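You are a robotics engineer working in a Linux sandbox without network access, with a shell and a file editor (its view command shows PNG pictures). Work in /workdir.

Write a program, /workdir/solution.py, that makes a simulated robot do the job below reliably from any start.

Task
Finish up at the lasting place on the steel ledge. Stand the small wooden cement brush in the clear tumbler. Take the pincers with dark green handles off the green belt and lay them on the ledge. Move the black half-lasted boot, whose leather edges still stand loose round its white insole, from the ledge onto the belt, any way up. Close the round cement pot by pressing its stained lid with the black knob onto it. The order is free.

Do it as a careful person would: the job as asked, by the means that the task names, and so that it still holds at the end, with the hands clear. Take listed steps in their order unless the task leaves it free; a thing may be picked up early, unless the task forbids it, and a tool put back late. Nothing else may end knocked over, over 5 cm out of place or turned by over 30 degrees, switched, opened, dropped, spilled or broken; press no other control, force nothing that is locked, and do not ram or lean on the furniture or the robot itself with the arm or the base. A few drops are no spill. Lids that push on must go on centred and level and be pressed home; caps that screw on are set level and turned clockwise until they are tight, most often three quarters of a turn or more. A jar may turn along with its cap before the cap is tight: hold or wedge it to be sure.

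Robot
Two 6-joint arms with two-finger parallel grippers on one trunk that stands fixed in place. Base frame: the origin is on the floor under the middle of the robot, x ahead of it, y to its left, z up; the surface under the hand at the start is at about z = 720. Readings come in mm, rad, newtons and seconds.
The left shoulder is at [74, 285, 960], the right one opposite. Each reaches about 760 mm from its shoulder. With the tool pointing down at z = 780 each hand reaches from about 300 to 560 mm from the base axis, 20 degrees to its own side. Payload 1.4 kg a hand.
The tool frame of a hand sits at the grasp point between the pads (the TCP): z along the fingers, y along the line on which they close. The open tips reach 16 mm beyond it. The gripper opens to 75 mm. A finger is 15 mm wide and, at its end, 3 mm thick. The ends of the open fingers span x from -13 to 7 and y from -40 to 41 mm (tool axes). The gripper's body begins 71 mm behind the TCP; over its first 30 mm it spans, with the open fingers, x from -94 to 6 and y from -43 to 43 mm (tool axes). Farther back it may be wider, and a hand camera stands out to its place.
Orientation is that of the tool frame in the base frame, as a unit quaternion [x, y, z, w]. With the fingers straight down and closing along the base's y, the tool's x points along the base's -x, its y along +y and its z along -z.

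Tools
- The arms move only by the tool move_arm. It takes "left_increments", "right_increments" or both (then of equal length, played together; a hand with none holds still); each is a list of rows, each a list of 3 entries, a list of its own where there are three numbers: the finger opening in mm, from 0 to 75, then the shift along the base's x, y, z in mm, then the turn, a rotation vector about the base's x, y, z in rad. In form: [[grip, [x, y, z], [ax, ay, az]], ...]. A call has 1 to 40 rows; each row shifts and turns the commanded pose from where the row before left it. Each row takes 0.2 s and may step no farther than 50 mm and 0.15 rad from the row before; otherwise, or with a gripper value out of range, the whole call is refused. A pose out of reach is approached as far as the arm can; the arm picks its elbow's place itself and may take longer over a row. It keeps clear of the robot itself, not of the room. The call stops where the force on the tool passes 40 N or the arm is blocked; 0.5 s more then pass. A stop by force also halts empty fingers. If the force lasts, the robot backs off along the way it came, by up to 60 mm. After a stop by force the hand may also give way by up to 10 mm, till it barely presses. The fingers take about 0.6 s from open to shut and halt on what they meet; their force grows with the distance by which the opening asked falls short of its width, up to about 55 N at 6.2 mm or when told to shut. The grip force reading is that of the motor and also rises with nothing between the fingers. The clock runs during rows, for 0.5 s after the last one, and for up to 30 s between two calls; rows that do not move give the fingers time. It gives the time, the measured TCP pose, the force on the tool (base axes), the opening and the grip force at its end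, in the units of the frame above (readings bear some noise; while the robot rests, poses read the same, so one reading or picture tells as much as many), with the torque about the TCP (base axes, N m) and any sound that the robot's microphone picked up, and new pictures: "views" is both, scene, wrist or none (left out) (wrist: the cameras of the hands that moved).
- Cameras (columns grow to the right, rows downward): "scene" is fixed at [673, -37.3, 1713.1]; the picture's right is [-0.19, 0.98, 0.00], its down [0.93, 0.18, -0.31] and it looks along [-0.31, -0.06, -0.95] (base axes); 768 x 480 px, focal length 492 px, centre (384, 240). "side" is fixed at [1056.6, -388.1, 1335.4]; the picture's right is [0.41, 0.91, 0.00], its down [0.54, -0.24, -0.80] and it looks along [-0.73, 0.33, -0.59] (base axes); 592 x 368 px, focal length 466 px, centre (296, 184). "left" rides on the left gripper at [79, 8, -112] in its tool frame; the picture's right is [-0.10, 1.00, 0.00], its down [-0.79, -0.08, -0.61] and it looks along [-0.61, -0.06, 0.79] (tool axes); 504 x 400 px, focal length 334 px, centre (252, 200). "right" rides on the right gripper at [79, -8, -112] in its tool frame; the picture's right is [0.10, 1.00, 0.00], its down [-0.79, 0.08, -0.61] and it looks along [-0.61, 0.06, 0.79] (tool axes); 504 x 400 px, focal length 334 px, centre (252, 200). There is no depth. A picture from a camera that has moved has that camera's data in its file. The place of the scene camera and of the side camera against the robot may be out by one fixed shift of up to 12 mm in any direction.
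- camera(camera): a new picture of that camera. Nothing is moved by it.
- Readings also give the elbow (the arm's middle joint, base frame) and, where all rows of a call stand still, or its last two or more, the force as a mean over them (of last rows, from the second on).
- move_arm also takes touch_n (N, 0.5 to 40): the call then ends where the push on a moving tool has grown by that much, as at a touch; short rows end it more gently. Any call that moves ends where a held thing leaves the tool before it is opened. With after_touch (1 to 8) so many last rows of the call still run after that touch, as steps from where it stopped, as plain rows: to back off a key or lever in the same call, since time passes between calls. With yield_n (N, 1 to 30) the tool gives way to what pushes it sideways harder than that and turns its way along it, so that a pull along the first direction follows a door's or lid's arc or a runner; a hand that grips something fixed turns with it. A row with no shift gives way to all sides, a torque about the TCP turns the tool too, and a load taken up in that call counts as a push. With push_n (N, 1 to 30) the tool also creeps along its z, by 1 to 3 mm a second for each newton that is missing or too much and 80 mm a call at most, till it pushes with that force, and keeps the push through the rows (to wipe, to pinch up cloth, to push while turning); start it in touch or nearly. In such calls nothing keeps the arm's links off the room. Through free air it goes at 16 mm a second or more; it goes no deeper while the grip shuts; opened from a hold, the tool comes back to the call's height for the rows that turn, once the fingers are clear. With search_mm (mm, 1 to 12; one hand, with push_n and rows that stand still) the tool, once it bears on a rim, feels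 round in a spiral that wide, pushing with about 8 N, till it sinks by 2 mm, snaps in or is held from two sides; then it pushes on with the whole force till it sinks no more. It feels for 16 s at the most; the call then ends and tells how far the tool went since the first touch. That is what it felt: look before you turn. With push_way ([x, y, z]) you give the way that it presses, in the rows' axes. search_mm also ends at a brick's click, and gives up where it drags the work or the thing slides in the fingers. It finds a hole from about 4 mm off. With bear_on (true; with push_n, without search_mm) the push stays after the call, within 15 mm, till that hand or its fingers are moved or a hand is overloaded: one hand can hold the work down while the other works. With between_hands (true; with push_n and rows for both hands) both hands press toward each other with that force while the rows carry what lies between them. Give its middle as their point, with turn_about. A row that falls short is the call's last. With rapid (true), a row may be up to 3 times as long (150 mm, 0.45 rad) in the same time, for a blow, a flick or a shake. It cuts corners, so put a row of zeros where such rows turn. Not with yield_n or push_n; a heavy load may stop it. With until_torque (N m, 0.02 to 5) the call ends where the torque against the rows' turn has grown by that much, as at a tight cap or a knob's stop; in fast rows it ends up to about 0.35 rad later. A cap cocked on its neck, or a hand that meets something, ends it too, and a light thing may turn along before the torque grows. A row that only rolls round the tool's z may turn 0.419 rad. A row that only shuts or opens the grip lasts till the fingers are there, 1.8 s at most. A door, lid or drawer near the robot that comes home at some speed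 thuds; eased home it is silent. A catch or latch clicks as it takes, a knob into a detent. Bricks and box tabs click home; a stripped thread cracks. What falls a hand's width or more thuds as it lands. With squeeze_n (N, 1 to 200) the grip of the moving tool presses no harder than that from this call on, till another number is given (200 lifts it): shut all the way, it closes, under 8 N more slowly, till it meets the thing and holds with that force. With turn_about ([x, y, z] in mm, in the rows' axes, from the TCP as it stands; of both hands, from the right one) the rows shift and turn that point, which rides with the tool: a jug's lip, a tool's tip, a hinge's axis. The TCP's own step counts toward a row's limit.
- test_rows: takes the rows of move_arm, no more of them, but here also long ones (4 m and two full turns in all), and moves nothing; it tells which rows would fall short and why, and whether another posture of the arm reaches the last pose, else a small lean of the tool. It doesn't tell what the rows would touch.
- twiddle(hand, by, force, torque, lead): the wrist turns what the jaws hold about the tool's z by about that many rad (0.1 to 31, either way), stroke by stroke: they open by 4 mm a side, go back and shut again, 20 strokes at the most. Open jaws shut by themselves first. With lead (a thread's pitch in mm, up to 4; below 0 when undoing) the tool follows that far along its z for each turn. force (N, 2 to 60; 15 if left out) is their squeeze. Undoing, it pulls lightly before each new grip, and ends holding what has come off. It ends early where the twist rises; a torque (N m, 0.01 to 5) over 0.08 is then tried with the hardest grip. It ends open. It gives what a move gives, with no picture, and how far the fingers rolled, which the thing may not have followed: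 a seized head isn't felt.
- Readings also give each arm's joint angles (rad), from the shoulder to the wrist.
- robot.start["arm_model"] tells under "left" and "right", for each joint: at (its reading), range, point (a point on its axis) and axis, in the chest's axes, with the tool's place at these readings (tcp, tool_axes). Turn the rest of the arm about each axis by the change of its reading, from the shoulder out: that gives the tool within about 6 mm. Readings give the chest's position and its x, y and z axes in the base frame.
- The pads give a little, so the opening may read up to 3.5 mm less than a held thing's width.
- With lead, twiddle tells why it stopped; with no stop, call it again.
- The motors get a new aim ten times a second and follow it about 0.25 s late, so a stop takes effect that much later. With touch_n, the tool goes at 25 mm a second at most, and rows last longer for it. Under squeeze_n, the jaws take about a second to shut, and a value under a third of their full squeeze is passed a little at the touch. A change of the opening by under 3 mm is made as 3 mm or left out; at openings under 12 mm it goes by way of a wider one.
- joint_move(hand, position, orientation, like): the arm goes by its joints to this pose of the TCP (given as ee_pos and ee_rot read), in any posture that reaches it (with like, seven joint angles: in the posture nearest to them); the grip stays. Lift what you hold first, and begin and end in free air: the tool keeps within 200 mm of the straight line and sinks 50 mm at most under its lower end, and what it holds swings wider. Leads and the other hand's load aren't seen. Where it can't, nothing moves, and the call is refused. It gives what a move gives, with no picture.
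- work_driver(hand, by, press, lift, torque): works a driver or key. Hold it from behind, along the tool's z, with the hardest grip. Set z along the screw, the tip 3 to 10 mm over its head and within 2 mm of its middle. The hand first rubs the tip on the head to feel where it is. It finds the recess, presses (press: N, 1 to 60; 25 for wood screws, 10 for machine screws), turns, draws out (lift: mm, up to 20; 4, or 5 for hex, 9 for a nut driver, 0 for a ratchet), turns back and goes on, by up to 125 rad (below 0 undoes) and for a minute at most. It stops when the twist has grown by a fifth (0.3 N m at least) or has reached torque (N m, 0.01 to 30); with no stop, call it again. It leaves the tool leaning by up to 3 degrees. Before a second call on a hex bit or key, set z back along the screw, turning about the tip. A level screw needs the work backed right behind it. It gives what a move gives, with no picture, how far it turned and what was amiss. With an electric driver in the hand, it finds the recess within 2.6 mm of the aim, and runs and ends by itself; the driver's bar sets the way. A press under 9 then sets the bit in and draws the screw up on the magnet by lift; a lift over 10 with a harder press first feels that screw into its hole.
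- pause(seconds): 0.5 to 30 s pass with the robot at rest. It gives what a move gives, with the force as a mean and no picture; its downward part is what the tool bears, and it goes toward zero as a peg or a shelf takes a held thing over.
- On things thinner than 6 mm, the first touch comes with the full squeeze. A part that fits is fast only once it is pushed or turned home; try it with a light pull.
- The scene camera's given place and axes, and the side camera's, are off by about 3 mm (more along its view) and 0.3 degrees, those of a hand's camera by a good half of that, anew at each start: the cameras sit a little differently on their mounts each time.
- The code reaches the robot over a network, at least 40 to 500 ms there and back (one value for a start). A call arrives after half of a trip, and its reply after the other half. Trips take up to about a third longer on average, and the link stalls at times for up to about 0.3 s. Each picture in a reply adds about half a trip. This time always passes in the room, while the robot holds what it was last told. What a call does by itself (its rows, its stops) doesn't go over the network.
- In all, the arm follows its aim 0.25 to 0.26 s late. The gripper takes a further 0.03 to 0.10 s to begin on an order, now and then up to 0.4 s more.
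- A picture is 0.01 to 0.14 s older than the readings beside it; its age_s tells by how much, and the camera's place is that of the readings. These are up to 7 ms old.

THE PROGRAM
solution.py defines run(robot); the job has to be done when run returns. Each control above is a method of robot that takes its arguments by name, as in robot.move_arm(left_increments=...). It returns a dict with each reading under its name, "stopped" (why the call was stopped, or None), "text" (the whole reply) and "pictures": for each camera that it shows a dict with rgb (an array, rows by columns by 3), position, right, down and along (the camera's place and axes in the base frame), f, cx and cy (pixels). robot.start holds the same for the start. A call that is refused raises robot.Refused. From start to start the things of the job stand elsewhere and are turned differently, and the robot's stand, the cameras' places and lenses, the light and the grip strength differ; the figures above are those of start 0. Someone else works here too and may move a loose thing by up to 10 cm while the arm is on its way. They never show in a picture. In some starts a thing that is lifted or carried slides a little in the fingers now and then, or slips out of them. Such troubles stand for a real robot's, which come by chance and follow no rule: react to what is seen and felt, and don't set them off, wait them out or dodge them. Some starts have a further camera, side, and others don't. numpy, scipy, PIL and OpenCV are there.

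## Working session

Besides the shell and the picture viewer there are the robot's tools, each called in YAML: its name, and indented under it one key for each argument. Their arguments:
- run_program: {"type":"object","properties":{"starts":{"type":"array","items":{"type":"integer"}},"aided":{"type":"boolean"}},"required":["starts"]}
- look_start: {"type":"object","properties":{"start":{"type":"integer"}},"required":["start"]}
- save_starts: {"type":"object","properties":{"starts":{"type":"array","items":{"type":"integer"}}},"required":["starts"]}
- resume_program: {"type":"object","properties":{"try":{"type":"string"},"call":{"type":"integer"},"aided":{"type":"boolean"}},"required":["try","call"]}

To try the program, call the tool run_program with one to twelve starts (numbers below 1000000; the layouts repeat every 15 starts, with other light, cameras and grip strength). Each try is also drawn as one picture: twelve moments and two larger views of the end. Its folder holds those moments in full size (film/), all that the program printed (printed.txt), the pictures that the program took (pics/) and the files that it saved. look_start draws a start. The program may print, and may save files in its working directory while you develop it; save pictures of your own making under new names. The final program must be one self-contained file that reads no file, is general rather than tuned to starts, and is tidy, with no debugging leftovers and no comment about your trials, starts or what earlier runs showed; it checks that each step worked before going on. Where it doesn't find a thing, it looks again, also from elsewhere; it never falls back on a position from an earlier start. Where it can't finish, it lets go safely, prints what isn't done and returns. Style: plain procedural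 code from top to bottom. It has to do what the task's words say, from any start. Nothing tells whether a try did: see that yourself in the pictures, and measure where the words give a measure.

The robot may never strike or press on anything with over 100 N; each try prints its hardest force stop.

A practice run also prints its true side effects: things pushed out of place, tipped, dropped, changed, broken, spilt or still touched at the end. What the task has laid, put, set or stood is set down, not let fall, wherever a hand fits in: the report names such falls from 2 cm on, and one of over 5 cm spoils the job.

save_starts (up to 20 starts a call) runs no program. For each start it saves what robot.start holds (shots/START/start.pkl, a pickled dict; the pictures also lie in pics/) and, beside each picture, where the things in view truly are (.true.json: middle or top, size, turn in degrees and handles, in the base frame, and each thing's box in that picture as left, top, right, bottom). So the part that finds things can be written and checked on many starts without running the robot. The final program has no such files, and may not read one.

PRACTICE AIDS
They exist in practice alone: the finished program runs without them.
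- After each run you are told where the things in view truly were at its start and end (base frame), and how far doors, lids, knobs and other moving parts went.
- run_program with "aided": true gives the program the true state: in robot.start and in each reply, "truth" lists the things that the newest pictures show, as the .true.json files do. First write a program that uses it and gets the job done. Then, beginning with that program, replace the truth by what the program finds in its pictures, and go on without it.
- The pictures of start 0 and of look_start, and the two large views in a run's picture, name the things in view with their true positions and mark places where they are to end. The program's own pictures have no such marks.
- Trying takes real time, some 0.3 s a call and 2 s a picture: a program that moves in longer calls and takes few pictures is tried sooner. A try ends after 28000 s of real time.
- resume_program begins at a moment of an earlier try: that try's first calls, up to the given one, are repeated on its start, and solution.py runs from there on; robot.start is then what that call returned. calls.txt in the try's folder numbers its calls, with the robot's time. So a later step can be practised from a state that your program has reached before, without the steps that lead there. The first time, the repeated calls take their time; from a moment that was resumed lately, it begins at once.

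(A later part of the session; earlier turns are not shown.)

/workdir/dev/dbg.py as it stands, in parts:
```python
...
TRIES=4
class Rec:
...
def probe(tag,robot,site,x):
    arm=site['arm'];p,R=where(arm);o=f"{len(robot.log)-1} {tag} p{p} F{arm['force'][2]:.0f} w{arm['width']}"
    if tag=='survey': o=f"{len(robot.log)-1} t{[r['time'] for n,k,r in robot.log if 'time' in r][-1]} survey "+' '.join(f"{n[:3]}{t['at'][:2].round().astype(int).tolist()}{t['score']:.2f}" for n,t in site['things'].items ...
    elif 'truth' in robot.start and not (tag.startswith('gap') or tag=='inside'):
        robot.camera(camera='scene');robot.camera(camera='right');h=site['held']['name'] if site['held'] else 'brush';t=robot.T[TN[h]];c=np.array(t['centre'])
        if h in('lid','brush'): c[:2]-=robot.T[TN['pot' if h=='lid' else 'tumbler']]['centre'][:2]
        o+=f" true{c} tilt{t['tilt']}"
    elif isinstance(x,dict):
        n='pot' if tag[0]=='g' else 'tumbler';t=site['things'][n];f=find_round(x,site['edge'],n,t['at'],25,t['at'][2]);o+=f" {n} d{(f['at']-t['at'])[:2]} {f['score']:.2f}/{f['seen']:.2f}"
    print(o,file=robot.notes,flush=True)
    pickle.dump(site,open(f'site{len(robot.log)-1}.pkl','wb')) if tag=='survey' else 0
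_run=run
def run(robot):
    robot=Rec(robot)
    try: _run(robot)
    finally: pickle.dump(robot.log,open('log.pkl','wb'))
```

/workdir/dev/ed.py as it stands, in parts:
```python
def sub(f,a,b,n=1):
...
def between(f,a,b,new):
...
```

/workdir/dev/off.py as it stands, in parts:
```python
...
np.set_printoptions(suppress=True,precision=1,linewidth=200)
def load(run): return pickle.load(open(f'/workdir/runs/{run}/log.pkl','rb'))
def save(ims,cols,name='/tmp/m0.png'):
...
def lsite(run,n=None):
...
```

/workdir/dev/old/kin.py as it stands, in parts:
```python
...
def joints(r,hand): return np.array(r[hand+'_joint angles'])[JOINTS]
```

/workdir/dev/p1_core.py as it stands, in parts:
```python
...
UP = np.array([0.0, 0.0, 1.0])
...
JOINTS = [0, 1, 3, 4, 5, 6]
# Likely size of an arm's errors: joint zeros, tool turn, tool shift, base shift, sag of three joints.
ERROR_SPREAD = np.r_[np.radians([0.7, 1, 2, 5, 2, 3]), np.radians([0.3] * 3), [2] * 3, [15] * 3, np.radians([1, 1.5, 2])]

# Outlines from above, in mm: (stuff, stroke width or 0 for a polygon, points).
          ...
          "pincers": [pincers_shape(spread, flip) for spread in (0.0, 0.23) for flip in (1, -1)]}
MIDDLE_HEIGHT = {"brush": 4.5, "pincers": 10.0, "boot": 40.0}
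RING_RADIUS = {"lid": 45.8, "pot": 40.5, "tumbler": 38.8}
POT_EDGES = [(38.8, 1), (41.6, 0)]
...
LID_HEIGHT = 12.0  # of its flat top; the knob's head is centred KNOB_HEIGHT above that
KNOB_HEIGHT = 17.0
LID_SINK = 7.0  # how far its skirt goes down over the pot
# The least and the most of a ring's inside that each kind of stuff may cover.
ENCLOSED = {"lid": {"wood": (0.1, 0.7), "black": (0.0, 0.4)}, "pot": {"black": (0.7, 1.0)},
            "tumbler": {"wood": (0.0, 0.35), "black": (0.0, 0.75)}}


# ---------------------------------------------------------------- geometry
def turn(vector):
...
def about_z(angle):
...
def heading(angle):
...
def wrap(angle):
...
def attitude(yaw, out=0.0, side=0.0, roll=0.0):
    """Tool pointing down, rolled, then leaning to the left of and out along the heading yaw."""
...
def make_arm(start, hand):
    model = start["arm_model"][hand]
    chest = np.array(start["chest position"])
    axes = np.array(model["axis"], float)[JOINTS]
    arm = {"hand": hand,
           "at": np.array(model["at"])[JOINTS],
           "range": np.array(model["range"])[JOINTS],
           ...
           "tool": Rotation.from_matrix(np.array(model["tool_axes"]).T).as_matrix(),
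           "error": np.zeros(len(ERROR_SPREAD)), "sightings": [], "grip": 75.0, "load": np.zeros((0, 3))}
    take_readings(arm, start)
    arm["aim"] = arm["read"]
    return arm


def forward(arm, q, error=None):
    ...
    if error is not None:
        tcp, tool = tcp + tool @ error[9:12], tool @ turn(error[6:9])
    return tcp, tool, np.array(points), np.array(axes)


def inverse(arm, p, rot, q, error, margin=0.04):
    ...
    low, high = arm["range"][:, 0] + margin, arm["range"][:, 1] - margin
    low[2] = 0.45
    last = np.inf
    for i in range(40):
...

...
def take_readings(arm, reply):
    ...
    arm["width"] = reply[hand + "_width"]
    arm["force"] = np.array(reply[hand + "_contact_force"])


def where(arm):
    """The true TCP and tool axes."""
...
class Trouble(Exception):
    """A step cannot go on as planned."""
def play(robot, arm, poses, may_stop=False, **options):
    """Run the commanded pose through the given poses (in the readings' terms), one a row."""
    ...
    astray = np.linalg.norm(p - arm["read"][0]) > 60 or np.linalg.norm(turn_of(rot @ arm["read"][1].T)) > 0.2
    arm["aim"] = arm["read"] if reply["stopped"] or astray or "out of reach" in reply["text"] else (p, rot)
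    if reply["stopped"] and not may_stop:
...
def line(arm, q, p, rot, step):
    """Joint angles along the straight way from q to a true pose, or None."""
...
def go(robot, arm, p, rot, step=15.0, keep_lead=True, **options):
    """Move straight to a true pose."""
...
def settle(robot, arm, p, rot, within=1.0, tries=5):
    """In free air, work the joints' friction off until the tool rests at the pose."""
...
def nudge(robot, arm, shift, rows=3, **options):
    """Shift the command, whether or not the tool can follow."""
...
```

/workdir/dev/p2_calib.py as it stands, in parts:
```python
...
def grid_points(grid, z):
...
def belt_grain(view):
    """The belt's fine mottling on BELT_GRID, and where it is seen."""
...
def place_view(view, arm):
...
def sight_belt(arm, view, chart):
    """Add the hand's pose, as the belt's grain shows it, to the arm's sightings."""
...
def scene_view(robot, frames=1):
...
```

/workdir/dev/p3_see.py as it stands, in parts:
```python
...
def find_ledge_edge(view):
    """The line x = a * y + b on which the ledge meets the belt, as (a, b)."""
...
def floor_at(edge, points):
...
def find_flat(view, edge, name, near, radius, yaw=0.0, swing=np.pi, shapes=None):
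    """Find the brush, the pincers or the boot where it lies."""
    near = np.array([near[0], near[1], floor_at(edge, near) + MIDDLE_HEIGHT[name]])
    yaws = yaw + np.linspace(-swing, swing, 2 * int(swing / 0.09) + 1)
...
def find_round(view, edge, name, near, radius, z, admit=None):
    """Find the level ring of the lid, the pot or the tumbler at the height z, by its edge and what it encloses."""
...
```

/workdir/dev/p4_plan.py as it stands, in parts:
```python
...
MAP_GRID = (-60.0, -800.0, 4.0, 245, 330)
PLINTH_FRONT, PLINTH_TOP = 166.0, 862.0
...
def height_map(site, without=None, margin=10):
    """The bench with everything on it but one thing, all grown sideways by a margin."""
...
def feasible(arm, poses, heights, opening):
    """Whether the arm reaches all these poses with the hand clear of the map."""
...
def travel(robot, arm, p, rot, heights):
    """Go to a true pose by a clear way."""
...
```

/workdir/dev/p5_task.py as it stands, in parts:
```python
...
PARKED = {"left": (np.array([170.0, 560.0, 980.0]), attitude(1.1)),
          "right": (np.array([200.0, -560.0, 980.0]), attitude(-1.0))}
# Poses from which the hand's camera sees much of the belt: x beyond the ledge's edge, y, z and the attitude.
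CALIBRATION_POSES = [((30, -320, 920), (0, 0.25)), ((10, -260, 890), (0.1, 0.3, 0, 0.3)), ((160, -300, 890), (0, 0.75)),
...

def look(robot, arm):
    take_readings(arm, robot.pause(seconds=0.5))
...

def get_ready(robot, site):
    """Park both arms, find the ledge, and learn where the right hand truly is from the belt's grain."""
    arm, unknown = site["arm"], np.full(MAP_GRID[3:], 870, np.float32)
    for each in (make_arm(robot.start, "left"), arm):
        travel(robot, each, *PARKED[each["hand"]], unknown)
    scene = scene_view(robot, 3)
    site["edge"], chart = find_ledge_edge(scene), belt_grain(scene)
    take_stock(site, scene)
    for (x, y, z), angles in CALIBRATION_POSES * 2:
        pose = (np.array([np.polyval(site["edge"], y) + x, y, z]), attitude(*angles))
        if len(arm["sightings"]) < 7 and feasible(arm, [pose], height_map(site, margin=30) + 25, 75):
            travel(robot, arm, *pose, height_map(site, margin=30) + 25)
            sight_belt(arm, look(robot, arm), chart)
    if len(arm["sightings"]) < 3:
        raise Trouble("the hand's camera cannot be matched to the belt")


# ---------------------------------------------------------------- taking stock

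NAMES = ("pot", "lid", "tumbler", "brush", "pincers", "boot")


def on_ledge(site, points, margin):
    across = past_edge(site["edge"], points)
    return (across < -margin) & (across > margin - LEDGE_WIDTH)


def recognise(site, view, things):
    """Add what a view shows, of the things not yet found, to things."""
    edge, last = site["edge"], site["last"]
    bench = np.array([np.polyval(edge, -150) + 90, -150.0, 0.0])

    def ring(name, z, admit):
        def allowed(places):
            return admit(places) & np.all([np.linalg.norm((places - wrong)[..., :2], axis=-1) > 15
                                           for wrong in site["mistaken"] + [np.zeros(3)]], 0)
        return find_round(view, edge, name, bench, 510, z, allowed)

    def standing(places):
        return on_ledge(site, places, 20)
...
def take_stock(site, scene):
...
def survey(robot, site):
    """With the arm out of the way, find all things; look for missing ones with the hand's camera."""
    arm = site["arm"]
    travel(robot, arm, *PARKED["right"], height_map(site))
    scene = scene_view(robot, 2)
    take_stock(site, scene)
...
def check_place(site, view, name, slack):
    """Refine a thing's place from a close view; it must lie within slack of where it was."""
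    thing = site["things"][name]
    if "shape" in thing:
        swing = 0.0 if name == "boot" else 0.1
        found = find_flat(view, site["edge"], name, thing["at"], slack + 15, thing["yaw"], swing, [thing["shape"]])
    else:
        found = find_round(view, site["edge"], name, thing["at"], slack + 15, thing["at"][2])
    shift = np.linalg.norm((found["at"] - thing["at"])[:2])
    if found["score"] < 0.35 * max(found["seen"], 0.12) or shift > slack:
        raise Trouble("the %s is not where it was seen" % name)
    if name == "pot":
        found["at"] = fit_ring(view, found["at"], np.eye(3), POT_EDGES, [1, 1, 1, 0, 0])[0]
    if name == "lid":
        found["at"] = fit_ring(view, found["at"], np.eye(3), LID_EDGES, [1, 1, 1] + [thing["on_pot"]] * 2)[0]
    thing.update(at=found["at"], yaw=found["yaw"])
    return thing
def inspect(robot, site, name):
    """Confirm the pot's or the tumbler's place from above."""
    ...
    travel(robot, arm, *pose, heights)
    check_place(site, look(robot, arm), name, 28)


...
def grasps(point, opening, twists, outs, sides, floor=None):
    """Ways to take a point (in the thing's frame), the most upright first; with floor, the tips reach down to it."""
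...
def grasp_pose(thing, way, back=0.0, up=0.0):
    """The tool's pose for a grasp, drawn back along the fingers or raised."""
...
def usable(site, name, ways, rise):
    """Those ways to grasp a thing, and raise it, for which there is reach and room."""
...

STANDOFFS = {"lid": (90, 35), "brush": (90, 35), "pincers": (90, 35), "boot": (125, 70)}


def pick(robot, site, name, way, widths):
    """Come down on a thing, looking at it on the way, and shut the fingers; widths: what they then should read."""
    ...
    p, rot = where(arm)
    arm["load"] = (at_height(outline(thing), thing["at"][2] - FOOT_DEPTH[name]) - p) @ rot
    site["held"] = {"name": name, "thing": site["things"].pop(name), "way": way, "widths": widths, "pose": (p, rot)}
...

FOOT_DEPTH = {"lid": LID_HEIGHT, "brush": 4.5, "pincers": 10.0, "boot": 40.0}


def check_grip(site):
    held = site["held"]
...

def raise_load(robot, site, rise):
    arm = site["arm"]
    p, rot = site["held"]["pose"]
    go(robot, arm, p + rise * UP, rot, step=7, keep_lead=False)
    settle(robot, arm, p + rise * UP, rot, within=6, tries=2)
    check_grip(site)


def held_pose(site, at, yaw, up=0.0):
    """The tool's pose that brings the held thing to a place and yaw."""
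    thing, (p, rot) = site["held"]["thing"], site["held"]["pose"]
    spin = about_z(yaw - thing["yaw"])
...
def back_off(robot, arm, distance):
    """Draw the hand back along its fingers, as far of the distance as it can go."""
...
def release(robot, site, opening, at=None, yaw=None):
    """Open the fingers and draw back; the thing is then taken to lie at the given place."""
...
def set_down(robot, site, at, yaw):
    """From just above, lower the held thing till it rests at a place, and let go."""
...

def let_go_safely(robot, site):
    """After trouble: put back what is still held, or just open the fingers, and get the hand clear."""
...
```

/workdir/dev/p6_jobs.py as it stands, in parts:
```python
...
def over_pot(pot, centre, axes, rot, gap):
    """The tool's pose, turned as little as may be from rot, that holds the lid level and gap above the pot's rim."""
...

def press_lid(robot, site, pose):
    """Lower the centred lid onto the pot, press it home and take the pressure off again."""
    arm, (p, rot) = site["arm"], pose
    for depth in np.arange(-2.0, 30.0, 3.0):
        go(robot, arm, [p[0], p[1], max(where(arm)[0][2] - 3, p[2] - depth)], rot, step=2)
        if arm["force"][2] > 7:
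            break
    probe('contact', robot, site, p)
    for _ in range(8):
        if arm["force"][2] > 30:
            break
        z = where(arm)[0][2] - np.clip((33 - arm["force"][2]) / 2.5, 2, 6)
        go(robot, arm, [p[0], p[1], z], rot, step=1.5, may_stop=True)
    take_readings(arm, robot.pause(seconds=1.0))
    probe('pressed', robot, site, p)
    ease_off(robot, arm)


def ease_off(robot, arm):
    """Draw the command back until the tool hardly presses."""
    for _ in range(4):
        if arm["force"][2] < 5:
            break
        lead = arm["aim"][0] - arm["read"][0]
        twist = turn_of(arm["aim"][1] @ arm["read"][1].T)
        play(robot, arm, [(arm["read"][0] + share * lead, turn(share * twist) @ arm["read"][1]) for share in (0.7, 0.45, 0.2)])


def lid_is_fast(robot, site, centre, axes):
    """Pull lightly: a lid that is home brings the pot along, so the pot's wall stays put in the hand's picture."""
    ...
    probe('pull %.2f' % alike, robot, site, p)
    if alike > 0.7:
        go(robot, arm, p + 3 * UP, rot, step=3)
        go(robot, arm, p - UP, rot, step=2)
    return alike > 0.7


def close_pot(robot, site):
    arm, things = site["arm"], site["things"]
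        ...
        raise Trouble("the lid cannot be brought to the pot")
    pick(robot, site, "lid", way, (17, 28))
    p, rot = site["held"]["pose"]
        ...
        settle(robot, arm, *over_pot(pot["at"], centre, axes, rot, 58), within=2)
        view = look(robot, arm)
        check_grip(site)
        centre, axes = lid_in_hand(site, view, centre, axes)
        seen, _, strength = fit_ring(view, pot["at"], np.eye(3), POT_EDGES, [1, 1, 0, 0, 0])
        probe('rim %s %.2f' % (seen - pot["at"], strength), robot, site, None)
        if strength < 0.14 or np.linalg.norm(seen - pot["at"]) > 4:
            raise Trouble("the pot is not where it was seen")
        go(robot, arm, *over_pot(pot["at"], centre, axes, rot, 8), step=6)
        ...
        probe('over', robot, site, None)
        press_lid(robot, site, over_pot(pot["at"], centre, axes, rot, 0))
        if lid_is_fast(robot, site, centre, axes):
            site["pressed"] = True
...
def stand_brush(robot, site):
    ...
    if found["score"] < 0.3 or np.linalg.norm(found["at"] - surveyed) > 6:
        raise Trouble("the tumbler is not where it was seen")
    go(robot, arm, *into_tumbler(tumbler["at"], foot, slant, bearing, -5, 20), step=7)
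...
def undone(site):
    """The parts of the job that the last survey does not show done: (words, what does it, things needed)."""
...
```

```bash
cd /workdir/dev && grep -rhoE "[^'\"]{0,80}(out of reach|fell short|falls short)[^'\"]{0,140}" /workdir/runs/*/printed.txt /workdir/runs/*/calls.txt 2>/dev/null | cut -c1-220 | sort | uniq -c | sort -rn | head -5; cat > t14.py <<'E'
from off import *
for d in sorted(glob.glob('/workdir/runs/01[1-5]_*')):
    try: L=pickle.load(open(d+'/log.pkl','rb'))
    except Exception: continue
    for i,(n,k,r) in enumerate(L[1:],1):
        if 'heard' in r['text']: print(d[-11:],i,r['right_ee_pos'],r['right_contact_force'],r['right_width'],[l for l in r['text'].split('\n') if 'heard' in l])
L=load('014_start3')
p=np.array(L[0][2]['right_ee_pos']);
for i,(n,k,r) in enumerate(L[1:],1):
    if 'right_increments' in k:
        p=p+np.sum([x[1] for x in k['right_increments']],0)
        if r['stopped']: p=np.array(r['right_ee_pos'])
        if 178<i<246: print(i,len(k['right_increments']),p-r['right_ee_pos'],np.degrees(r['right_joint angles']).round(),r['right_contact_force'])
E
python t14.py; cat /workdir/runs/014_start3/notes.txt | cut -c1-150; cat /workdir/runs/014_start3/printed.txt | cut -c1-150
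```

```text
     12 Trouble in laying the pincers on the ledge: the pincers are out of reach
      6 Trouble in standing the brush in the tumbler: the tumbler is out of reach
      4 a pose is out of reach
      4 <run_path>.Trouble: a pose is out of reach
      1 Trouble in moving the boot onto the belt: a pose is out of reach
/013_start0 69 [272.5, -409.4, 806.1] [1.5, 0.0, 5.6] 22.6 ['heard: snap']
/014_start0 76 [274.0, -411.4, 805.9] [0.0, 0.0, 9.4] 22.3 ['heard: snap']
/014_start1 253 [349.4, -401.6, 803.2] [-5.2, 1.3, 7.1] 22.3 ['heard: snap']
/014_start2 76 [292.1, -404.0, 806.3] [-0.3, 0.7, 10.6] 22.6 ['heard: snap']
/014_start3 281 [317.4, -369.8, 803.6] [1.6, 1.4, 7.3] 21.9 ['heard: snap']
179 9 [-1.3 -1.1 -3.2] [-20.   4.   0. 146.   3.  82.   2.] [1.9, 0.7, 1.8]
180 1 [-1.6 -1.1 -3.8] [-20.   6.   0. 146.   2.  81.   1.] [1.4, 0.4, 2.2]
183 2 [-4.6 -0.2 -6.5] [-20.   6.   0. 146.   1.  81.   1.] [-0.3, 1.8, 3.5]
184 3 [-8.4  0.8 -8.6] [-20.   6.   0. 147.   0.  81.   1.] [-1.2, 1.5, 7.6]
187 5 [-12.9   2.2 -14.1] [-20.   6.   0. 147.  -0.  81.   1.] [-3.5, 1.8, 10.8]
188 5 [-19.6   3.8 -18.2] [-20.   6.   0. 147.  -1.  81.   1.] [-3.5, 1.8, 15.4]
189 6 [-27.8   5.8 -22.7] [-20.   7.   0. 147.  -1.  81.   1.] [-5.9, 2.4, 18.4]
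190 7 [-36.6   7.6 -27.4] [-20.   7.   0. 147.  -2.  81.   2.] [-3.5, 0.9, 18.6]
191 7 [-45.8   9.6 -32.2] [-20.   7.   0. 147.  -2.  81.   2.] [-4.8, 0.9, 20.0]
192 8 [-55.6  11.7 -36.9] [-20.   7.   0. 147.  -3.  81.   2.] [-4.2, 0.8, 19.7]
193 8 [-66.1  13.9 -41.1] [-20.   7.   0. 147.  -3.  81.   2.] [-3.5, 0.6, 18.9]
194 8 [-77.1  16.3 -45.8] [-20.   7.   0. 147.  -3.  81.   2.] [-3.0, 0.5, 18.7]
198 3 [-61.   12.3 -38.7] [-20.   8.   0. 147.  -3.  81.   2.] [-6.1, 1.5, 16.8]
199 3 [-57.2  12.1 -37.2] [-20.   8.   0. 147.  -4.  81.   2.] [-3.9, 0.9, 16.5]
200 3 [-56.6  11.6 -36.6] [-20.   8.   0. 147.  -4.  81.   2.] [-4.2, -0.7, 15.5]
201 3 [-56.   11.8 -36.9] [-20.   8.   0. 147.  -4.  81.   2.] [-2.9, 0.3, 13.6]
204 4 [-53.3  11.3 -26. ] [-20.   7.   0. 147.  -3.  81.   2.] [3.2, -0.8, -1.7]
205 1 [-41.4   7.9 -19.5] [-20.   5.   0. 147.   1.  81.   2.] [0.1, -0.7, -2.0]
206 1 [-31.1   4.4 -14.1] [-20.   5.   0. 147.   1.  81.   2.] [-1.8, 0.5, -4.0]
207 1 [-31.4   4.8 -15.3] [-20.   5.   0. 146.   0.  81.   2.] [-1.6, -0.3, -3.0]
212 36 [-35.4   7.5 -22.8] [-13.  60.   0.  60.  64.  89.   3.] [-8.8, 2.1, 1.7]
213 5 [-24.    5.  -37.3] [-13.  61.   0.  59.  62.  89.   3.] [1.3, -0.6, 7.3]
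214 2 [-13.    2.8 -51.6] [-13.  61.   0.  59.  62.  89.   2.] [0.8, -1.2, 10.6]
215 2 [ -2.4   0.9 -65.1] [-13.  61.   0.  59.  62.  89.   2.] [-5.7, 1.0, 18.6]
216 10 [  7.2  -0.7 -91.8] [-13.  61.   0.  59.  62.  89.   2.] [-6.1, 0.8, 27.8]
217 4 [-25.    6.5 -49.7] [-13.  66.   0.  59.  50.  89.   2.] [-0.1, -0.6, 12.0]
218 8 [-37.3   7.9 -13.5] [-13.  58.   0.  66.  43.  89.   2.] [6.5, -2.0, -1.6]
219 13 [-40.    7.4 -17.3] [-59.  18.   0.  83.  84.  89.   1.] [1.1, -1.8, -1.7]
222 15 [-33.7   5.7 -21.1] [-2. 34.  0. 70. 76. 89.  2.] [-9.3, -0.4, -3.6]
225 9 [-40.5   5.4 -18. ] [-31.  17.   0.  96.  73.  89.   4.] [4.9, -1.2, 1.2]
228 10 [-38.7   7.4 -18.9] [  6.   7.   0. 108.  71.  89.   1.] [5.2, -0.9, 2.5]
231 10 [-36.8   7.8 -20.3] [39. 22.  0. 89. 75. 89.  1.] [-2.4, -2.4, -1.4]
234 6 [-35.7   8.4 -21.5] [57. 35.  0. 69. 70. 88.  1.] [0.4, -0.6, 0.2]
237 19 [-39.    5.  -18.1] [-14.  21.   0. 102.  63.  89.   3.] [4.2, -0.4, 0.6]
240 7 [-34.7   6.7 -21.9] [-13.  42.   0.  76.  61.  89.   3.] [-8.9, 1.2, -0.3]
243 5 [-38.3   6.9 -23.3] [-13.  50.   0.  78.  53.  89.   3.] [-1.7, 1.1, 1.8]
244 1 [-40.    6.5 -21.3] [-13.  50.   0.  79.  52.  89.   3.] [5.0, -1.9, 0.2]
245 1 [-36.    6.3 -16.1] [-13.  50.   0.  80.  51.  89.   3.] [4.3, -1.4, -0.7]
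32 t59.7 survey lid[517, -400]0.83 pot[346, -376]0.85 tum[238, 30]0.76 bru[463, -310]0.59 pin[612, -214]0.68 boo[276, -263]0.81
58 rim [-0.5  0.9  0. ] 0.24 p[ 334.8 -378.6  865.3] F-1 w22.3 true[  4.   1. 850.] tilt0
67 over p[ 335.1 -377.9  814.2] F5 w22.3 true[  4.   0. 799.] tilt1
71 contact p[ 336.6 -378.6  812.7] F7 w22.3 true[  5.   0. 797.] tilt6
82 pressed p[ 333.1 -378.5  808. ] F30 w22.3 true[  5.  -1. 796.] tilt8
92 pull 0.14 p[ 335.4 -378.3  824.3] F-2 w22.3 true[  3.   1. 810.] tilt8
98 rim [-3.3 -1.5  0. ] 0.20 p[ 333.4 -378.3  865.7] F-2 w22.3 true[  1.   1. 851.] tilt9
107 over p[ 334.6 -378.6  813.1] F5 w22.3 true[  5.   0. 800.] tilt1
113 contact p[ 337.3 -379.9  810. ] F9 w22.3 true[  6.  -1. 796.] tilt8
123 pressed p[ 335.5 -379.3  807.2] F32 w22.3 true[  7.  -2. 796.] tilt8
133 pull -0.02 p[ 338.7 -380.6  821.3] F-2 w22.3 true[  7.  -2. 808.] tilt9
138 rim [-1.7 -1.1  0. ] 0.29 p[ 334.5 -378.6  864.3] F-2 w22.3 true[  3.   0. 851.] tilt9
147 over p[ 333.9 -378.5  812.1] F9 w22.3 true[  5.   1. 800.] tilt1
150 contact p[ 335.1 -379.   811.4] F8 w22.3 true[  6.   0. 799.] tilt2
160 pressed p[ 336.9 -378.   805. ] F30 w22.3 true[  8.   1. 796.] tilt8
170 pull 0.00 p[ 339.2 -376.9  820.6] F-3 w22.3 true[  7.   0. 809.] tilt9
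176 rim [-2.  -2.8  0. ] 0.27 p[ 334.3 -378.6  864.5] F-2 w22.3 true[  2.  -1. 853.] tilt10
180 over p[ 333.8 -378.1  809.7] F2 w22.1 true[  4.   0. 799.] tilt1
184 contact p[ 337.1 -379.   809.2] F8 w22.1 true[  7.  -1. 799.] tilt2
195 pressed p[ 344.5 -380.6  806.3] F19 w22.3 true[ 14.  -2. 797.] tilt10
209 pull 0.03 p[ 347.3 -381.1  819.2] F-2 w22.3 true[ 17.  -3. 809.] tilt11
236 t323.6 survey lid[471, -396]0.78 pot[337, -372]0.82 tum[238, 30]0.77 pin[612, -214]0.68 boo[276, -263]0.81 bru[217, 39]0.64
260 rim [-0.3  0.   0. ] 0.25 p[ 319.5 -373.6  871.7] F-1 w21.9 true[ -3.   1. 858.] tilt1
269 over p[ 322.4 -374.6  821.4] F-2 w21.9 true[  0.   0. 808.] tilt1
281 contact p[ 322.5 -375.   805. ] F7 w21.9 true[  0.   0. 792.] tilt0
291 pressed p[ 320.9 -374.8  802.5] F31 w21.9 true[  0.   0. 792.] tilt0
301 pull 0.86 p[ 320.8 -373.7  816.7] F-4 w21.9 true[  0.   0. 804.] tilt0
310 t415.3 survey lid[331, -374]0.53 pot[331, -374]0.53 tum[238, 30]0.76 bru[463, -311]0.72 pin[612, -214]0.68 boo[276, -263]0.81
332 scene [0. 0. 0.] 0.67 p[239.7  35.9 981.1] F2 w7.8 true[  0.  11. 925.] tilt11
346 lag 8.1 p[251.   62.1 873. ] F-0 w7.8 true[  9.  31. 817.] tilt10
352 stood 1.00 22 p[230.9   0.5 936.3] F1 w29.8 true[ 11.  30. 816.] tilt10
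358 t496.8 survey lid[331, -374]0.54 pot[331, -374]0.54 tum[241, 36]0.73 bru[247, 60]1.00 pin[612, -214]0.68 boo[276, -263]0.81
370 t530.4 survey lid[331, -374]0.53 pot[331, -374]0.53 tum[241, 36]0.72 bru[247, 60]1.00 pin[612, -213]0.68 boo[276, -263]0.81
382 t563.7 survey lid[331, -374]0.53 pot[331, -374]0.53 tum[241, 36]0.72 bru[247, 60]1.00 pin[612, -213]0.68 boo[276, -263]0.81
394 t596.6 survey lid[331, -374]0.53 pot[331, -374]0.53 tum[241, 36]0.72 bru[247, 60]1.00 pin[612, -213]0.68 boo[276, -263]0.81
407 t630.7 survey lid[331, -374]0.53 pot[331, -374]0.53 tum[241, 36]0.72 bru[247, 60]1.00 pin[612, -213]0.68 boo[276, -263]0.81
410 t637.9 survey lid[331, -374]0.53 pot[331, -374]0.53 tum[241, 36]0.72 bru[247, 60]1.00 pin[612, -213]0.68 boo[276, -263]0.81
413 t645.1 survey lid[331, -374]0.53 pot[331, -374]0.53 tum[241, 36]0.72 bru[247, 60]1.00 pin[612, -214]0.68 boo[276, -263]0.81
416 t652.3 survey lid[331, -374]0.53 pot[331, -374]0.53 tum[241, 36]0.72 bru[247, 60]1.00 pin[612, -214]0.68 boo[276, -263]0.81
419 t659.5 survey lid[331, -374]0.53 pot[331, -374]0.53 tum[241, 36]0.72 bru[247, 60]1.00 pin[612, -213]0.68 boo[276, -263]0.81
Trouble in closing the cement pot: the lid does not go home
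Trouble in moving the boot onto the belt: the pincers is not where it was seen
Trouble in moving the boot onto the belt: the pincers is not where it was seen
Trouble in moving the boot onto the belt: the pincers is not where it was seen
Trouble in moving the boot onto the belt: the pincers is not where it was seen
Trouble in laying the pincers on the ledge: the pincers are out of reach
Trouble in laying the pincers on the ledge: the pincers are out of reach
Trouble in laying the pincers on the ledge: the pincers are out of reach
Trouble in laying the pincers on the ledge: the pincers are out of reach
Not done: moving the boot onto the belt; laying the pincers on the ledge
```

```bash
cd /workdir/dev && cat ed.py t_scene.py
python - <<'E'
exec(open('/workdir/dev/ed.py').read())
sub('p1_core.py','''# Likely size of an arm's errors: joint zeros, tool turn, tool shift, base shift, sag of three joints.
ERROR_SPREAD = np.r_[np.radians([0.7, 1, 2, 5, 2, 3]), np.radians([0.3] * 3), [2] * 3, [15] * 3, np.radians([1, 1.5, 2])]
''','''# Likely size of an arm's errors: joint zeros, tool turn, tool shift, base shift, sag of three joints, give at a stretch.
ERROR_SPREAD = np.r_[np.radians([0.7, 1, 2, 5, 2, 3]), np.radians([0.3] * 3), [2] * 3, [15] * 3,
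                     np.radians([1, 1.5, 2]), 4, 6]
''')
sub('p1_core.py','''        tcp, tool = tcp + tool @ error[9:12], tool @ turn(error[6:9])
''','''        give = (heading(q[0]) * (error[18] - 150 * error[3]) + UP * error[19]) * np.exp((0.5 - q[2]) / 0.45)
        tcp, tool = tcp + tool @ error[9:12] + give, tool @ turn(error[6:9])
''')
sub('p1_core.py','''    low[2] = 0.45
''','''    low[2], high[2] = 0.33 + 2.5 * margin, 2.56 - 1.5 * margin  # the elbow neither stretches nor folds all the way
''')
sub('p1_core.py','''"sightings": [], "grip": 75.0, "load": np.zeros((0, 3))}''','''"sightings": [], "grip": 75.0, "load": np.zeros((0, 3)), "snaps": 0}''')
sub('p1_core.py','''    arm["force"] = np.array(reply[hand + "_contact_force"])
''','''    arm["force"] = np.array(reply[hand + "_contact_force"])
    arm["snaps"] += "snap" in reply["text"].partition("heard:")[2].partition("\\n")[0]
''')
sub('p1_core.py''',''' or astray or "out of reach" in reply["text"] else''',''' or astray else''')
E
python - <<'E'
import pickle
L=pickle.load(open('/workdir/runs/014_start2/log.pkl','rb'));print(L[0][2].keys());print(L[76][2].keys());print(L[76][2]['text'][-400:])
E
```

```text
def sub(f,a,b,n=1):
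    s=open(f).read();assert s.count(a)>=1,(f,a);open(f,'w').write(s.replace(a,b,n))
def between(f,a,b,new):
    s=open(f).read();i=s.index(a);j=s.index(b,i) if b else len(s);open(f,'w').write(s[:i]+new+s[j:])
exec(open('/workdir/dev/off.py').read())
D=data();ims=[]
for run,d in D.items():
    v=d['scene'];e=find_ledge_edge(v);T=d['T'];t0=time.time();mid=np.array([500.,-150,720]);o=''
    F={}
    F['lid']=find_round(v,e,'lid',mid,520,730)
    off=F['lid']['at'][:2]-T['cement pot lid']['centre'][:2]
    onl=lambda P:(past_edge(e,P)<-20)&(past_edge(e,P)>20-LEDGE_WIDTH)
    F['pot']=find_round(v,e,'pot',mid,520,782,onl)
    F['tumbler']=find_round(v,e,'tumbler',mid,520,812,lambda P:onl(P)&(np.linalg.norm((P-F['pot']['at'])[...,:2],axis=-1)>60))
    for n in('brush','pincers'): F[n]=find_flat(v,e,n,mid,400)
    F['boot']=find_flat(v,e,'boot',np.array([300.,-250,0]),140)
    for n,tn in(('lid','cement pot lid'),('pot','cement pot'),('tumbler','tumbler'),('brush','cement brush'),('pincers','lasting pincers'),('boot','half-lasted boot')):
        f=F[n];t=T[tn];dd=f['at'][:2]-off-t['centre'][:2]
        if n=='pincers': dd=(about_z(-np.radians(t['yaw']))[:2,:2]@dd)
        o+=f" | {f['score']:.2f} {dd[0]:.0f},{dd[1]:.0f}"+(f" {np.degrees(wrap(f['yaw']-np.radians(t['yaw']))):.0f}" if 'shape' in f else '')
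    print(run[-7:],f"{e[0]:.3f} {e[1]-off[0]-T['cement pot lid']['centre'][0]+510:.0f}",o,f'{time.time()-t0:.1f}s')
dict_keys(['stopped', 'text', 'time', 'left_ee_pos', 'left_ee_rot', 'left_contact_force', 'left_ft_torque', 'left_width', 'left_grip_force', 'left_joint angles', 'left_elbow', 'right_ee_pos', 'right_ee_rot', 'right_contact_force', 'right_ft_torque', 'right_width', 'right_grip_force', 'right_joint angles', 'right_elbow', 'chest position', 'chest axes', 'truth', 'pictures', 'arm_model'])
dict_keys(['stopped', 'text', 'time', 'left_ee_pos', 'left_ee_rot', 'left_contact_force', 'left_ft_torque', 'left_width', 'left_grip_force', 'left_joint angles', 'left_elbow', 'right_ee_pos', 'right_ee_rot', 'right_contact_force', 'right_ft_torque', 'right_width', 'right_grip_force', 'right_joint angles', 'right_elbow', "right joints allow a turn about the tool's z of", 'chest position', 'chest axes', 'heard', 'truth', 'pictures'])
ct_force: [-0.3, 0.7, 10.6]
right_ft_torque: [-0.4, 0.15, -0.01]
right_width: 22.6
right_grip_force: 56.7
right_joint angles: [-0.443, 0.236, 0.0, 2.297, 0.497, 1.541, 0.01]
right_elbow: [134.0, -335.2, 1217.0]
right joints allow a turn about the tool's z of: [2.094, -2.094]
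chest position: [-0.1, 0.0, 959.8]
chest axes: [[1.0, 0.0, 0.0001], [0.0, 1.0, -0.0002], [-0.0001, 0.0002, 1.0]]
heard: snap
```

```bash
cd /workdir/dev && python - <<'E'
exec(open('/workdir/dev/ed.py').read())
sub('p1_core.py','''"snap" in reply["text"].partition("heard:")[2].partition("\\n")[0]''','''"snap" in str(reply.get("heard"))''')
sub('p1_core.py','''MIDDLE_HEIGHT = {"brush": 4.5, "pincers": 10.0, "boot": 40.0}
''','''''')
sub('p1_core.py','''LID_SINK = 7.0  # how far its skirt goes down over the pot
''','''LID_SINK = 7.0  # how far its skirt goes down over the pot
# How high over the bench the point lies that stands for a thing's place.
PLACE_HEIGHT = {"lid": LID_HEIGHT, "brush": 4.5, "pincers": 10.0, "boot": 40.0}
# From how far back along the fingers a thing is looked at, twice, before it is taken.
STANDOFFS = {"lid": (90, 35), "brush": (90, 35), "pincers": (90, 35), "boot": (125, 70)}
''')
for f in ('p3_see.py','p5_task.py','p6_jobs.py'):
    s=open(f).read().replace('MIDDLE_HEIGHT','PLACE_HEIGHT')
    s=s.replace('''STANDOFFS = {"lid": (90, 35), "brush": (90, 35), "pincers": (90, 35), "boot": (125, 70)}


''','').replace('''FOOT_DEPTH = {"lid": LID_HEIGHT, "brush": 4.5, "pincers": 10.0, "boot": 40.0}


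''','').replace('FOOT_DEPTH','PLACE_HEIGHT')
    open(f,'w').write(s)
f='p5_task.py'
between(f,'# Poses from which','def look(','''# Poses from which the hand's camera sees much of the belt, with the arm in many postures.
CALIBRATION_POSES = [((450, -320, 920), (0, 0.25)), ((430, -260, 890), (0.1, 0.3, 0, 0.3)), ((580, -300, 890), (0, 0.75)),
                     ((590, -330, 880), (0, 0.8, 0, 1.4)), ((540, -330, 850), (0, 0.45, 0, 1.2)),
                     ((530, -330, 890), (0, 0.02)), ((350, -370, 890), (-0.1, 0.25)),
                     ((520, -60, 900), (0.6, 0.8, 0, -1.4)), ((400, -100, 900), (0.6, 0.25, 0, -1.0)),
                     ((420, -330, 930), (0, 0.1)), ((560, -200, 930), (0.2, 0.2))]


''')
between(f,'def get_ready(','# ---------------------------------------------------------------- taking stock','''def get_ready(robot, site):
    """Park both arms, find the ledge, and learn where the right hand truly is from the belt's grain."""
    arm, unknown = site["arm"], np.full(MAP_GRID[3:], 870, np.float32)
    for each in (make_arm(robot.start, "left"), arm):
        travel(robot, each, *PARKED[each["hand"]], unknown)
    scene = scene_view(robot, 3)
    site["edge"], site["chart"] = find_ledge_edge(scene), belt_grain(scene)
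    take_stock(site, scene)
    heights = height_map(site, margin=30) + 25
    for point, angles in CALIBRATION_POSES * 2:
        pose = (np.array(point, float), attitude(*angles))
        if len(arm["sightings"]) < 9 and feasible(arm, [pose], heights, 75):
            travel(robot, arm, *pose, heights)
            sight_belt(arm, look(robot, arm), site["chart"])
    if len(arm["sightings"]) < 3:
        raise Trouble("the hand's camera cannot be matched to the belt")


def park(robot, site):
    """Take the arm out of the scene camera's way; from a cramped place it first rises."""
    arm = site["arm"]
    for _ in range(3):
        try:
            travel(robot, arm, *PARKED["right"], height_map(site))
            break
        except Trouble:
            nudge(robot, arm, 50 * UP, 4, may_stop=True)
    if np.linalg.norm(arm["aim"][0] - arm["read"][0]) > 20 or arm["adrift"]:
        p, rot = arm["read"]
        take_readings(arm, robot.joint_move(hand="right", position=p.tolist(), like=np.insert(arm["q"], 2, 0).tolist(),
                                            orientation=Rotation.from_matrix(rot).as_quat().tolist()))
        arm["aim"], arm["adrift"] = (p, rot), False


''')
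between(f,'''    def ring(name, z, admit):''','''    def standing(''','''    def ring(name, z, admit):
        return find_round(view, edge, name, bench, 510, z, admit)

''')
sub(f,'''    travel(robot, arm, *PARKED["right"], height_map(site))
    scene = scene_view(robot, 2)''','''    park(robot, site)
    scene = scene_view(robot, 2)''')
between(f,'''    if "shape" in thing:
        swing''','''    if name == "pot":''','''    if "shape" in thing:
        swing = 0.0 if name == "boot" else 0.1
        found = find_flat(view, site["edge"], name, thing["at"], slack + 20, thing["yaw"], swing, [thing["shape"]])
        sight = (thing["at"] - view["at"]) / (view["at"] - thing["at"])[2] * [1, 1, 0]
        slant = np.linalg.norm(sight) + 1e-6  # a slanting view tells little about the distance along it
        found["at"] -= np.clip(slant - 0.6, 0, 1) * sight * ((found["at"] - thing["at"]) @ sight) / slant ** 2
    else:
        found = find_round(view, site["edge"], name, thing["at"], slack + 15, thing["at"][2])
    shift = np.linalg.norm((found["at"] - thing["at"])[:2])
    probe('check %s %s %.2f/%.2f' % (name, (found["at"] - thing["at"])[:2], found["score"], found["seen"]), None, site, None)
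    if found["score"] < 0.35 * max(found["seen"], 0.12) or shift > slack:
        raise Trouble("the %s has moved" % name)
''')
sub(f,'''    check_place(site, look(robot, arm), name, 28)
    go(robot, arm, *grasp_pose(thing, way, back=low))''','''    view = look(robot, arm)
    if name == "pincers":
        sight_belt(arm, view, site["chart"])
    check_place(site, place_view(view, arm), name, 28)
    go(robot, arm, *grasp_pose(thing, way, back=low))''')
between(f,'def raise_load(','def held_pose(','''def raise_load(robot, site, rise):
    """Lift what has just been taken; at the end of the arm's reach, slantwise."""
    arm, (p, rot) = site["arm"], site["held"]["pose"]
    goals = [p + rise * UP - inward * heading(arm["q"][0]) for inward in (0, 10, 25, -10)]
    goal = next((goal for goal in goals if line(arm, arm["q"], goal, rot, 7)), goals[0])
    go(robot, arm, goal, rot, step=7, keep_lead=False)
    settle(robot, arm, goal, rot, within=6, tries=2)
    check_grip(site)


''')
between(f,'def let_go_safely(',None,'''def put_back(robot, site):
    arm, held = site["arm"], site["held"]
    at, yaw = held["thing"]["at"], held["thing"]["yaw"]
    if np.linalg.norm(where(arm)[0] - held["pose"][0]) > 65:
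        travel(robot, arm, *held_pose(site, at, yaw, 45), height_map(site))
    set_down(robot, site, at, yaw)


def let_go_safely(robot, site):
    """After trouble: put back what is still held, or else lower it where it is, and get the hand clear."""
    arm, held = site["arm"], site["held"]
    if held and arm["width"] > 3 and held["name"] != "boot":
        try:
            put_back(robot, site)
        except Trouble as trouble:
            print("Trouble in putting the %s back: %s" % (held["name"], trouble))
    if site["held"]:
        drop = where(arm)[0][2] - held["pose"][0][2] + 4
        if arm["width"] > 3 and drop > 0:
            nudge(robot, arm, -drop * UP, int(drop / 4) + 1, may_stop=True, touch_n=15)
        release(robot, site, held["way"]["opening"])
    else:
        back_off(robot, arm, 50)
''')
sub('p1_core.py','''    arm["aim"] = arm["read"] if reply["stopped"] or astray else (p, rot)
''','''    arm["aim"] = arm["read"] if reply["stopped"] or astray else (p, rot)
    arm["adrift"] = not reply["stopped"] and (astray or arm["adrift"])
''')
sub('p1_core.py','''"load": np.zeros((0, 3)), "snaps": 0}''','''"load": np.zeros((0, 3)),
           "snaps": 0, "adrift": False}''')
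f='p6_jobs.py'
between(f,'def press_lid(','def ease_off(','''def press_lid(robot, site, pose):
    """Lower the lid onto the pot, circle with it while it rides on the rim, and press it home; whether it snapped."""
    arm, (p, rot), snaps = site["arm"], pose, site["arm"]["snaps"]
    for depth in np.arange(-2.0, 30.0, 3.0):
        go(robot, arm, [p[0], p[1], max(where(arm)[0][2] - 3, p[2] - depth)], rot, step=2)
        if arm["snaps"] > snaps or (arm["force"][2] > 7 and depth > 3):
            break
    probe('contact', robot, site, p)
    middle, lean = arm["aim"]
    for half in range(10):
        if arm["snaps"] > snaps or where(arm)[0][2] < p[2] - LID_SINK - 2:
            break
        middle = middle - UP * np.clip((9 - arm["force"][2]) / 2, -1, 2)
        shares = half + np.arange(1, 7) / 6
        play(robot, arm, [(middle + (2.5 + 0.7 * share) * heading(np.pi * share), lean) for share in shares])
        probe('circle', robot, site, p)
    x, y, _ = where(arm)[0]
    for _ in range(8):
        if arm["force"][2] > 30:
            break
        z = where(arm)[0][2] - np.clip((33 - arm["force"][2]) / 2.5, 2, 6)
        go(robot, arm, [x, y, z], rot, step=1.5, may_stop=True)
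    take_readings(arm, robot.pause(seconds=1.0))
    probe('pressed', robot, site, p)
    ease_off(robot, arm)
    return arm["snaps"] > snaps


''')
sub(f,'''    if alike > 0.7:''','''    if alike > 0.45:''');sub(f,'return alike > 0.7','return alike > 0.45')
between(f,'def close_pot(','''    pick(robot, site, "lid"''','''def plan_lid(site):
    """A grasp of the knob, and the swing on the way, with which the lid can be taken and put on the pot."""
    arm, lid, pot, heights = site["arm"], site["things"]["lid"], site["things"]["pot"], height_map(site, "lid")
    bearings = [np.arctan2(*(thing["at"] - arm["points"][0])[1::-1]) for thing in (lid, pot)]
    ways = grasps((0, 0, KNOB_HEIGHT - 2), 48, bearings[0] + np.array([0, 0.5, -0.5]), np.arange(0.1, 0.8, 0.07), [0])
    swings = bearings[1] - bearings[0] + np.array([0, 0.5, -0.5, 1, -1, 1.5, -1.5])
    for way, swing in product(usable(site, "lid", ways, 60), swings):
        if feasible(arm, [grasp_pose({"at": pot["at"], "yaw": swing}, way, up=up) for up in (5, 75)], heights, 48):
            return way, swing
    raise Trouble("the lid cannot be brought to the pot")


def close_pot(robot, site):
    arm, lid, pot = site["arm"], site["things"]["lid"], site["things"]["pot"]
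    if not lid["on_pot"]:
        inspect(robot, site, "pot")
    (way, swing), heights = plan_lid(site), height_map(site, "lid")
''')
sub(f,'''        press_lid(robot, site, over_pot(pot["at"], centre, axes, rot, 0))
        if lid_is_fast(robot, site, centre, axes):''','''        if press_lid(robot, site, over_pot(pot["at"], centre, axes, rot, 0)) or lid_is_fast(robot, site, centre, axes):''')
sub(f,'''raise Trouble("the pot is not where it was seen")''','''raise Trouble("the pot has moved")''')
sub(f,'''raise Trouble("the tumbler is not where it was seen")''','''raise Trouble("the tumbler has moved")''')
between(f,'def run(robot):',None,'''def work(robot, site):
    """Survey the bench and do the first part that is left, over and over."""
    tries = {}
    while True:
        survey(robot, site)
        probe('survey', robot, site, None)
        parts = [part for part in undone(site) if tries.get(part[0], 0) < TRIES and set(part[2]) <= set(site["things"])]
        if not parts:
            return
        words, do, _ = parts[0]
        tries[words] = tries.get(words, 0) + 1
        try:
            do(robot, site)
        except (Trouble, robot.Refused) as trouble:
            print("Trouble in %s: %s" % (words, trouble))
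            let_go_safely(robot, site)


def run(robot):
    site = {"arm": make_arm(robot.start, "right"), "things": {}, "last": {}, "held": None, "pressed": False}
    try:
        get_ready(robot, site)
        work(robot, site)
    except (Trouble, robot.Refused) as trouble:
        print("Giving up: %s" % trouble)
        let_go_safely(robot, site)
    left = [part[0] for part in undone(site)]
    print("Not done: " + "; ".join(left) if left else "All done.")
''')
sub('dbg.py','''    arm=site['arm'];p,R=where(arm)''','''    if robot is None: print(len(REC.log)-1,tag,file=REC.notes,flush=True);return
    arm=site['arm'];p,R=where(arm)''')
sub('dbg.py','''    robot=Rec(robot)
''','''    global REC
    REC=robot=Rec(robot)
''')
sub('dbg.py',''' w{arm['width']}"''',''' w{arm['width']} s{arm['snaps']}"''')
sub('off.py','''def load(run)''','''def probe(*a): pass
def load(run)''')
E
sh mk.sh; ls /workdir/shots | head -30; python - <<'E'
import json
t=json.load(open('/workdir/shots/0/pics/000_scene.true.json'));print([ (x['name'],x.get('centre'),x.get('yaw')) for x in (t if isinstance(t,list) else t['things'])])
E
```

```text
0
1
10
11
12
13
14
15
16
17
18
19
2
3
4
5
6
7
8
9
[('cement brush', [457.0, -310.0, 720.0], 0.0), ('tea glass', None, -98.0), ('lasting pincers', [604.0, -134.0, 724.0], -177.0), ('steel ledge', None, 0.0), ('half-lasted boot', [330.0, -181.0, 755.0], -89.0), ('cement pot', [279.0, -411.0, 751.0], -172.0), ('outer ball margin of the first open boot', [247.0, -203.0, 799.0], None), ('outer heel margin of the first open boot', [246.0, -130.0, 790.0], None), ('tumbler', [245.0, 147.0, 766.0], -98.0), ('inner heel margin of the first open boot', [241.0, -135.0, 730.0], None), ('lasted boot', [516.0, 116.0, 749.0], 84.0), ('cement pot lid', [510.0, -400.0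, 733.0], 0.0), ('green pincer handle', [609.0, -109.0, 724.0], None)]
```

```bash
cd /workdir/dev && cat > t_plan.py <<'E'
import off
from off import *
import copy
base=lsite('014_start0');start=load('014_start0')[0][2]
def truth(n):
    T={}
    for c in('scene','side','right','left'):
        for f in glob.glob(f'/workdir/shots/{n}/pics/*_{c}.true.json'):
            t=json.load(open(f))
            for x in (t if isinstance(t,list) else t['things']): T.setdefault(x['name'],x)
    return T
T0=truth(0)
def mk(n):
    T=truth(n);sh=np.array(T['cement pot lid']['centre'])-T0['cement pot lid']['centre'];sh[2]=0
    s={'arm':make_arm(start,'right'),'edge':np.array([0,420+sh[0]]),'held':None,'pressed':False,'things':copy.deepcopy(base['things']),'last':{}}
    st=np.roll(base['strangers'],(int(sh[0]/4),int(sh[1]/4)),(0,1));P=grid_points(MAP_GRID,0)
    st[(P[...,0]<230+sh[0])|(st<=720)|(st>1000)]=0;st=np.maximum(st,floor_at(s['edge'],P))
    st[P[...,0]<PLINTH_FRONT]=PLINTH_TOP;st[np.hypot(P[...,0]-60,np.abs(P[...,1])-300)<80]=1100;s['strangers']=np.float32(st)
    for k,tn in dict(lid='cement pot lid',pot='cement pot',tumbler='tumbler',brush='cement brush',pincers='lasting pincers',boot='half-lasted boot').items():
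        t=s['things'][k];off0=(t['at']-T0[tn]['centre'])*[1,1,0]-[7.8,-3.5,0];dy=np.radians(T[tn]['yaw']-T0[tn]['yaw']) if 'shape' in t else 0
        t['at']=np.r_[(np.array(T[tn]['centre'])+about_z(dy)@off0)[:2],t['at'][2]];t['yaw']=wrap(t['yaw']+dy)
    return s,sh
class Picked(Exception): pass
def fake(robot,site,name,way,widths): raise Picked(name,way)
off.pick=fake
def tilt(way): return round(float(np.arccos(-way['rot'][2,2])),2)
def attempt(f,*a):
    t=time.time()
    try: r=f(*a);o='none'
    except Picked as e: o=f'{e.args[0][:3]} t{tilt(e.args[1])}'
    except Trouble as e: o='FAIL '+str(e)[-14:]
    return o+f' {time.time()-t:.0f}s'
if __name__=='__main__':
  for n in range(15):
    s,sh=mk(n);th=s['things'];o=f"{n} sh{sh[:2]} pot{th['pot']['at'][:2].round()} pin{th['pincers']['at'][:2].round()} {np.degrees(th['pincers']['yaw']):.0f}"
    try: w,sw=plan_lid(s);o+=f' | lid t{tilt(w)} sw{sw:.1f}'
    except Trouble: o+=' | LID FAIL'
    th['lid'].update(at=th['pot']['at']+5*UP,top=815.,on_pot=True);th['brush']={'at':th['tumbler']['at'],'radius':55,'top':905.}
    o+=' | boot: '+attempt(slide_boot,None,s)
    th['boot']['at']=th['boot']['at']+[230,0,0];b=th.pop('boot')
    o+=' | lay: '+attempt(lay_pincers,None,s)
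    print(o,flush=True)
E
time python t_plan.py
```

```text
0 sh[0. 0.] pot[ 279. -412.] pin[ 609. -128.] -170 | lid t0.1 sw-0.3 | boot: pin t0.4 1s | lay: pin t0.4 1s
1 sh[0. 0.] pot[ 360. -408.] pin[ 577. -117.] -15 | lid t0.1 sw-0.1 | boot: pin t0.3 1s | lay: pin t0.3 1s
2 sh[0. 0.] pot[ 292. -404.] pin[ 692. -154.] -138 | lid t0.1 sw-0.2 | boot: pin t0.7 1s | lay: pin t0.7 1s
3 sh[0. 0.] pot[ 330. -380.] pin[ 607. -213.] 117 | lid t0.1 sw-0.1 | boot: pin t0.12 1s | lay: pin t0.12 0s
4 sh[ 50. -50.] pot[ 388. -522.] pin[ 615. -219.] -104 | lid t0.17 sw-0.3 | boot: pin t0.12 2s | lay: pin t0.12 0s
5 sh[50. 50.] pot[ 352. -342.] pin[ 579. -127.] -74 | lid t0.1 sw-0.0 | boot: pin t0.12 2s | lay: pin t0.12 1s
6 sh[50.  0.] pot[ 353. -393.] pin[ 622. -225.] 99 | lid t0.17 sw-0.1 | boot: pin t0.4 3s | lay: pin t0.4 1s
7 sh[0. 0.] pot[ 334. -504.] pin[ 589. -101.] 155 | lid t0.1 sw-0.4 | boot: boo t0.2 0s | lay: pin t0.4 1s
8 sh[0. 0.] pot[ 259. -433.] pin[ 654. -153.] 173 | lid t0.1 sw-0.4 | boot: boo t0.2 0s | lay: pin t0.6 1s
9 sh[0. 0.] pot[ 240. -411.] pin[ 589. -134.] -37 | LID FAIL | boot: pin t0.4 1s | lay: pin t0.4 1s
10 sh[-50.   0.] pot[ 252. -407.] pin[ 549. -130.] -161 | LID FAIL | boot: FAIL ot on the belt 0s | lay: pin t0.2 0s
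11 sh[  0. -50.] pot[ 296. -466.] pin[ 603. -123.] 175 | lid t0.1 sw-0.3 | boot: boo t0.2 0s | lay: pin t0.4 1s
12 sh[50. 50.] pot[ 296. -396.] pin[ 608. -116.] 108 | lid t0.1 sw-0.3 | boot: FAIL e out of reach 1s | lay: FAIL e out of reach 1s
13 sh[  0. -50.] pot[ 309. -445.] pin[ 657. -110.] -174 | lid t0.1 sw-0.2 | boot: boo t0.2 0s | lay: pin t0.6 1s
14 sh[  0. -50.] pot[ 361. -496.] pin[ 557. -158.] 170 | lid t0.1 sw-0.3 | boot: boo t0.2 0s | lay: pin t0.2 1s
real	0m27.638s
user	0m26.931s
sys	0m0.262s
```

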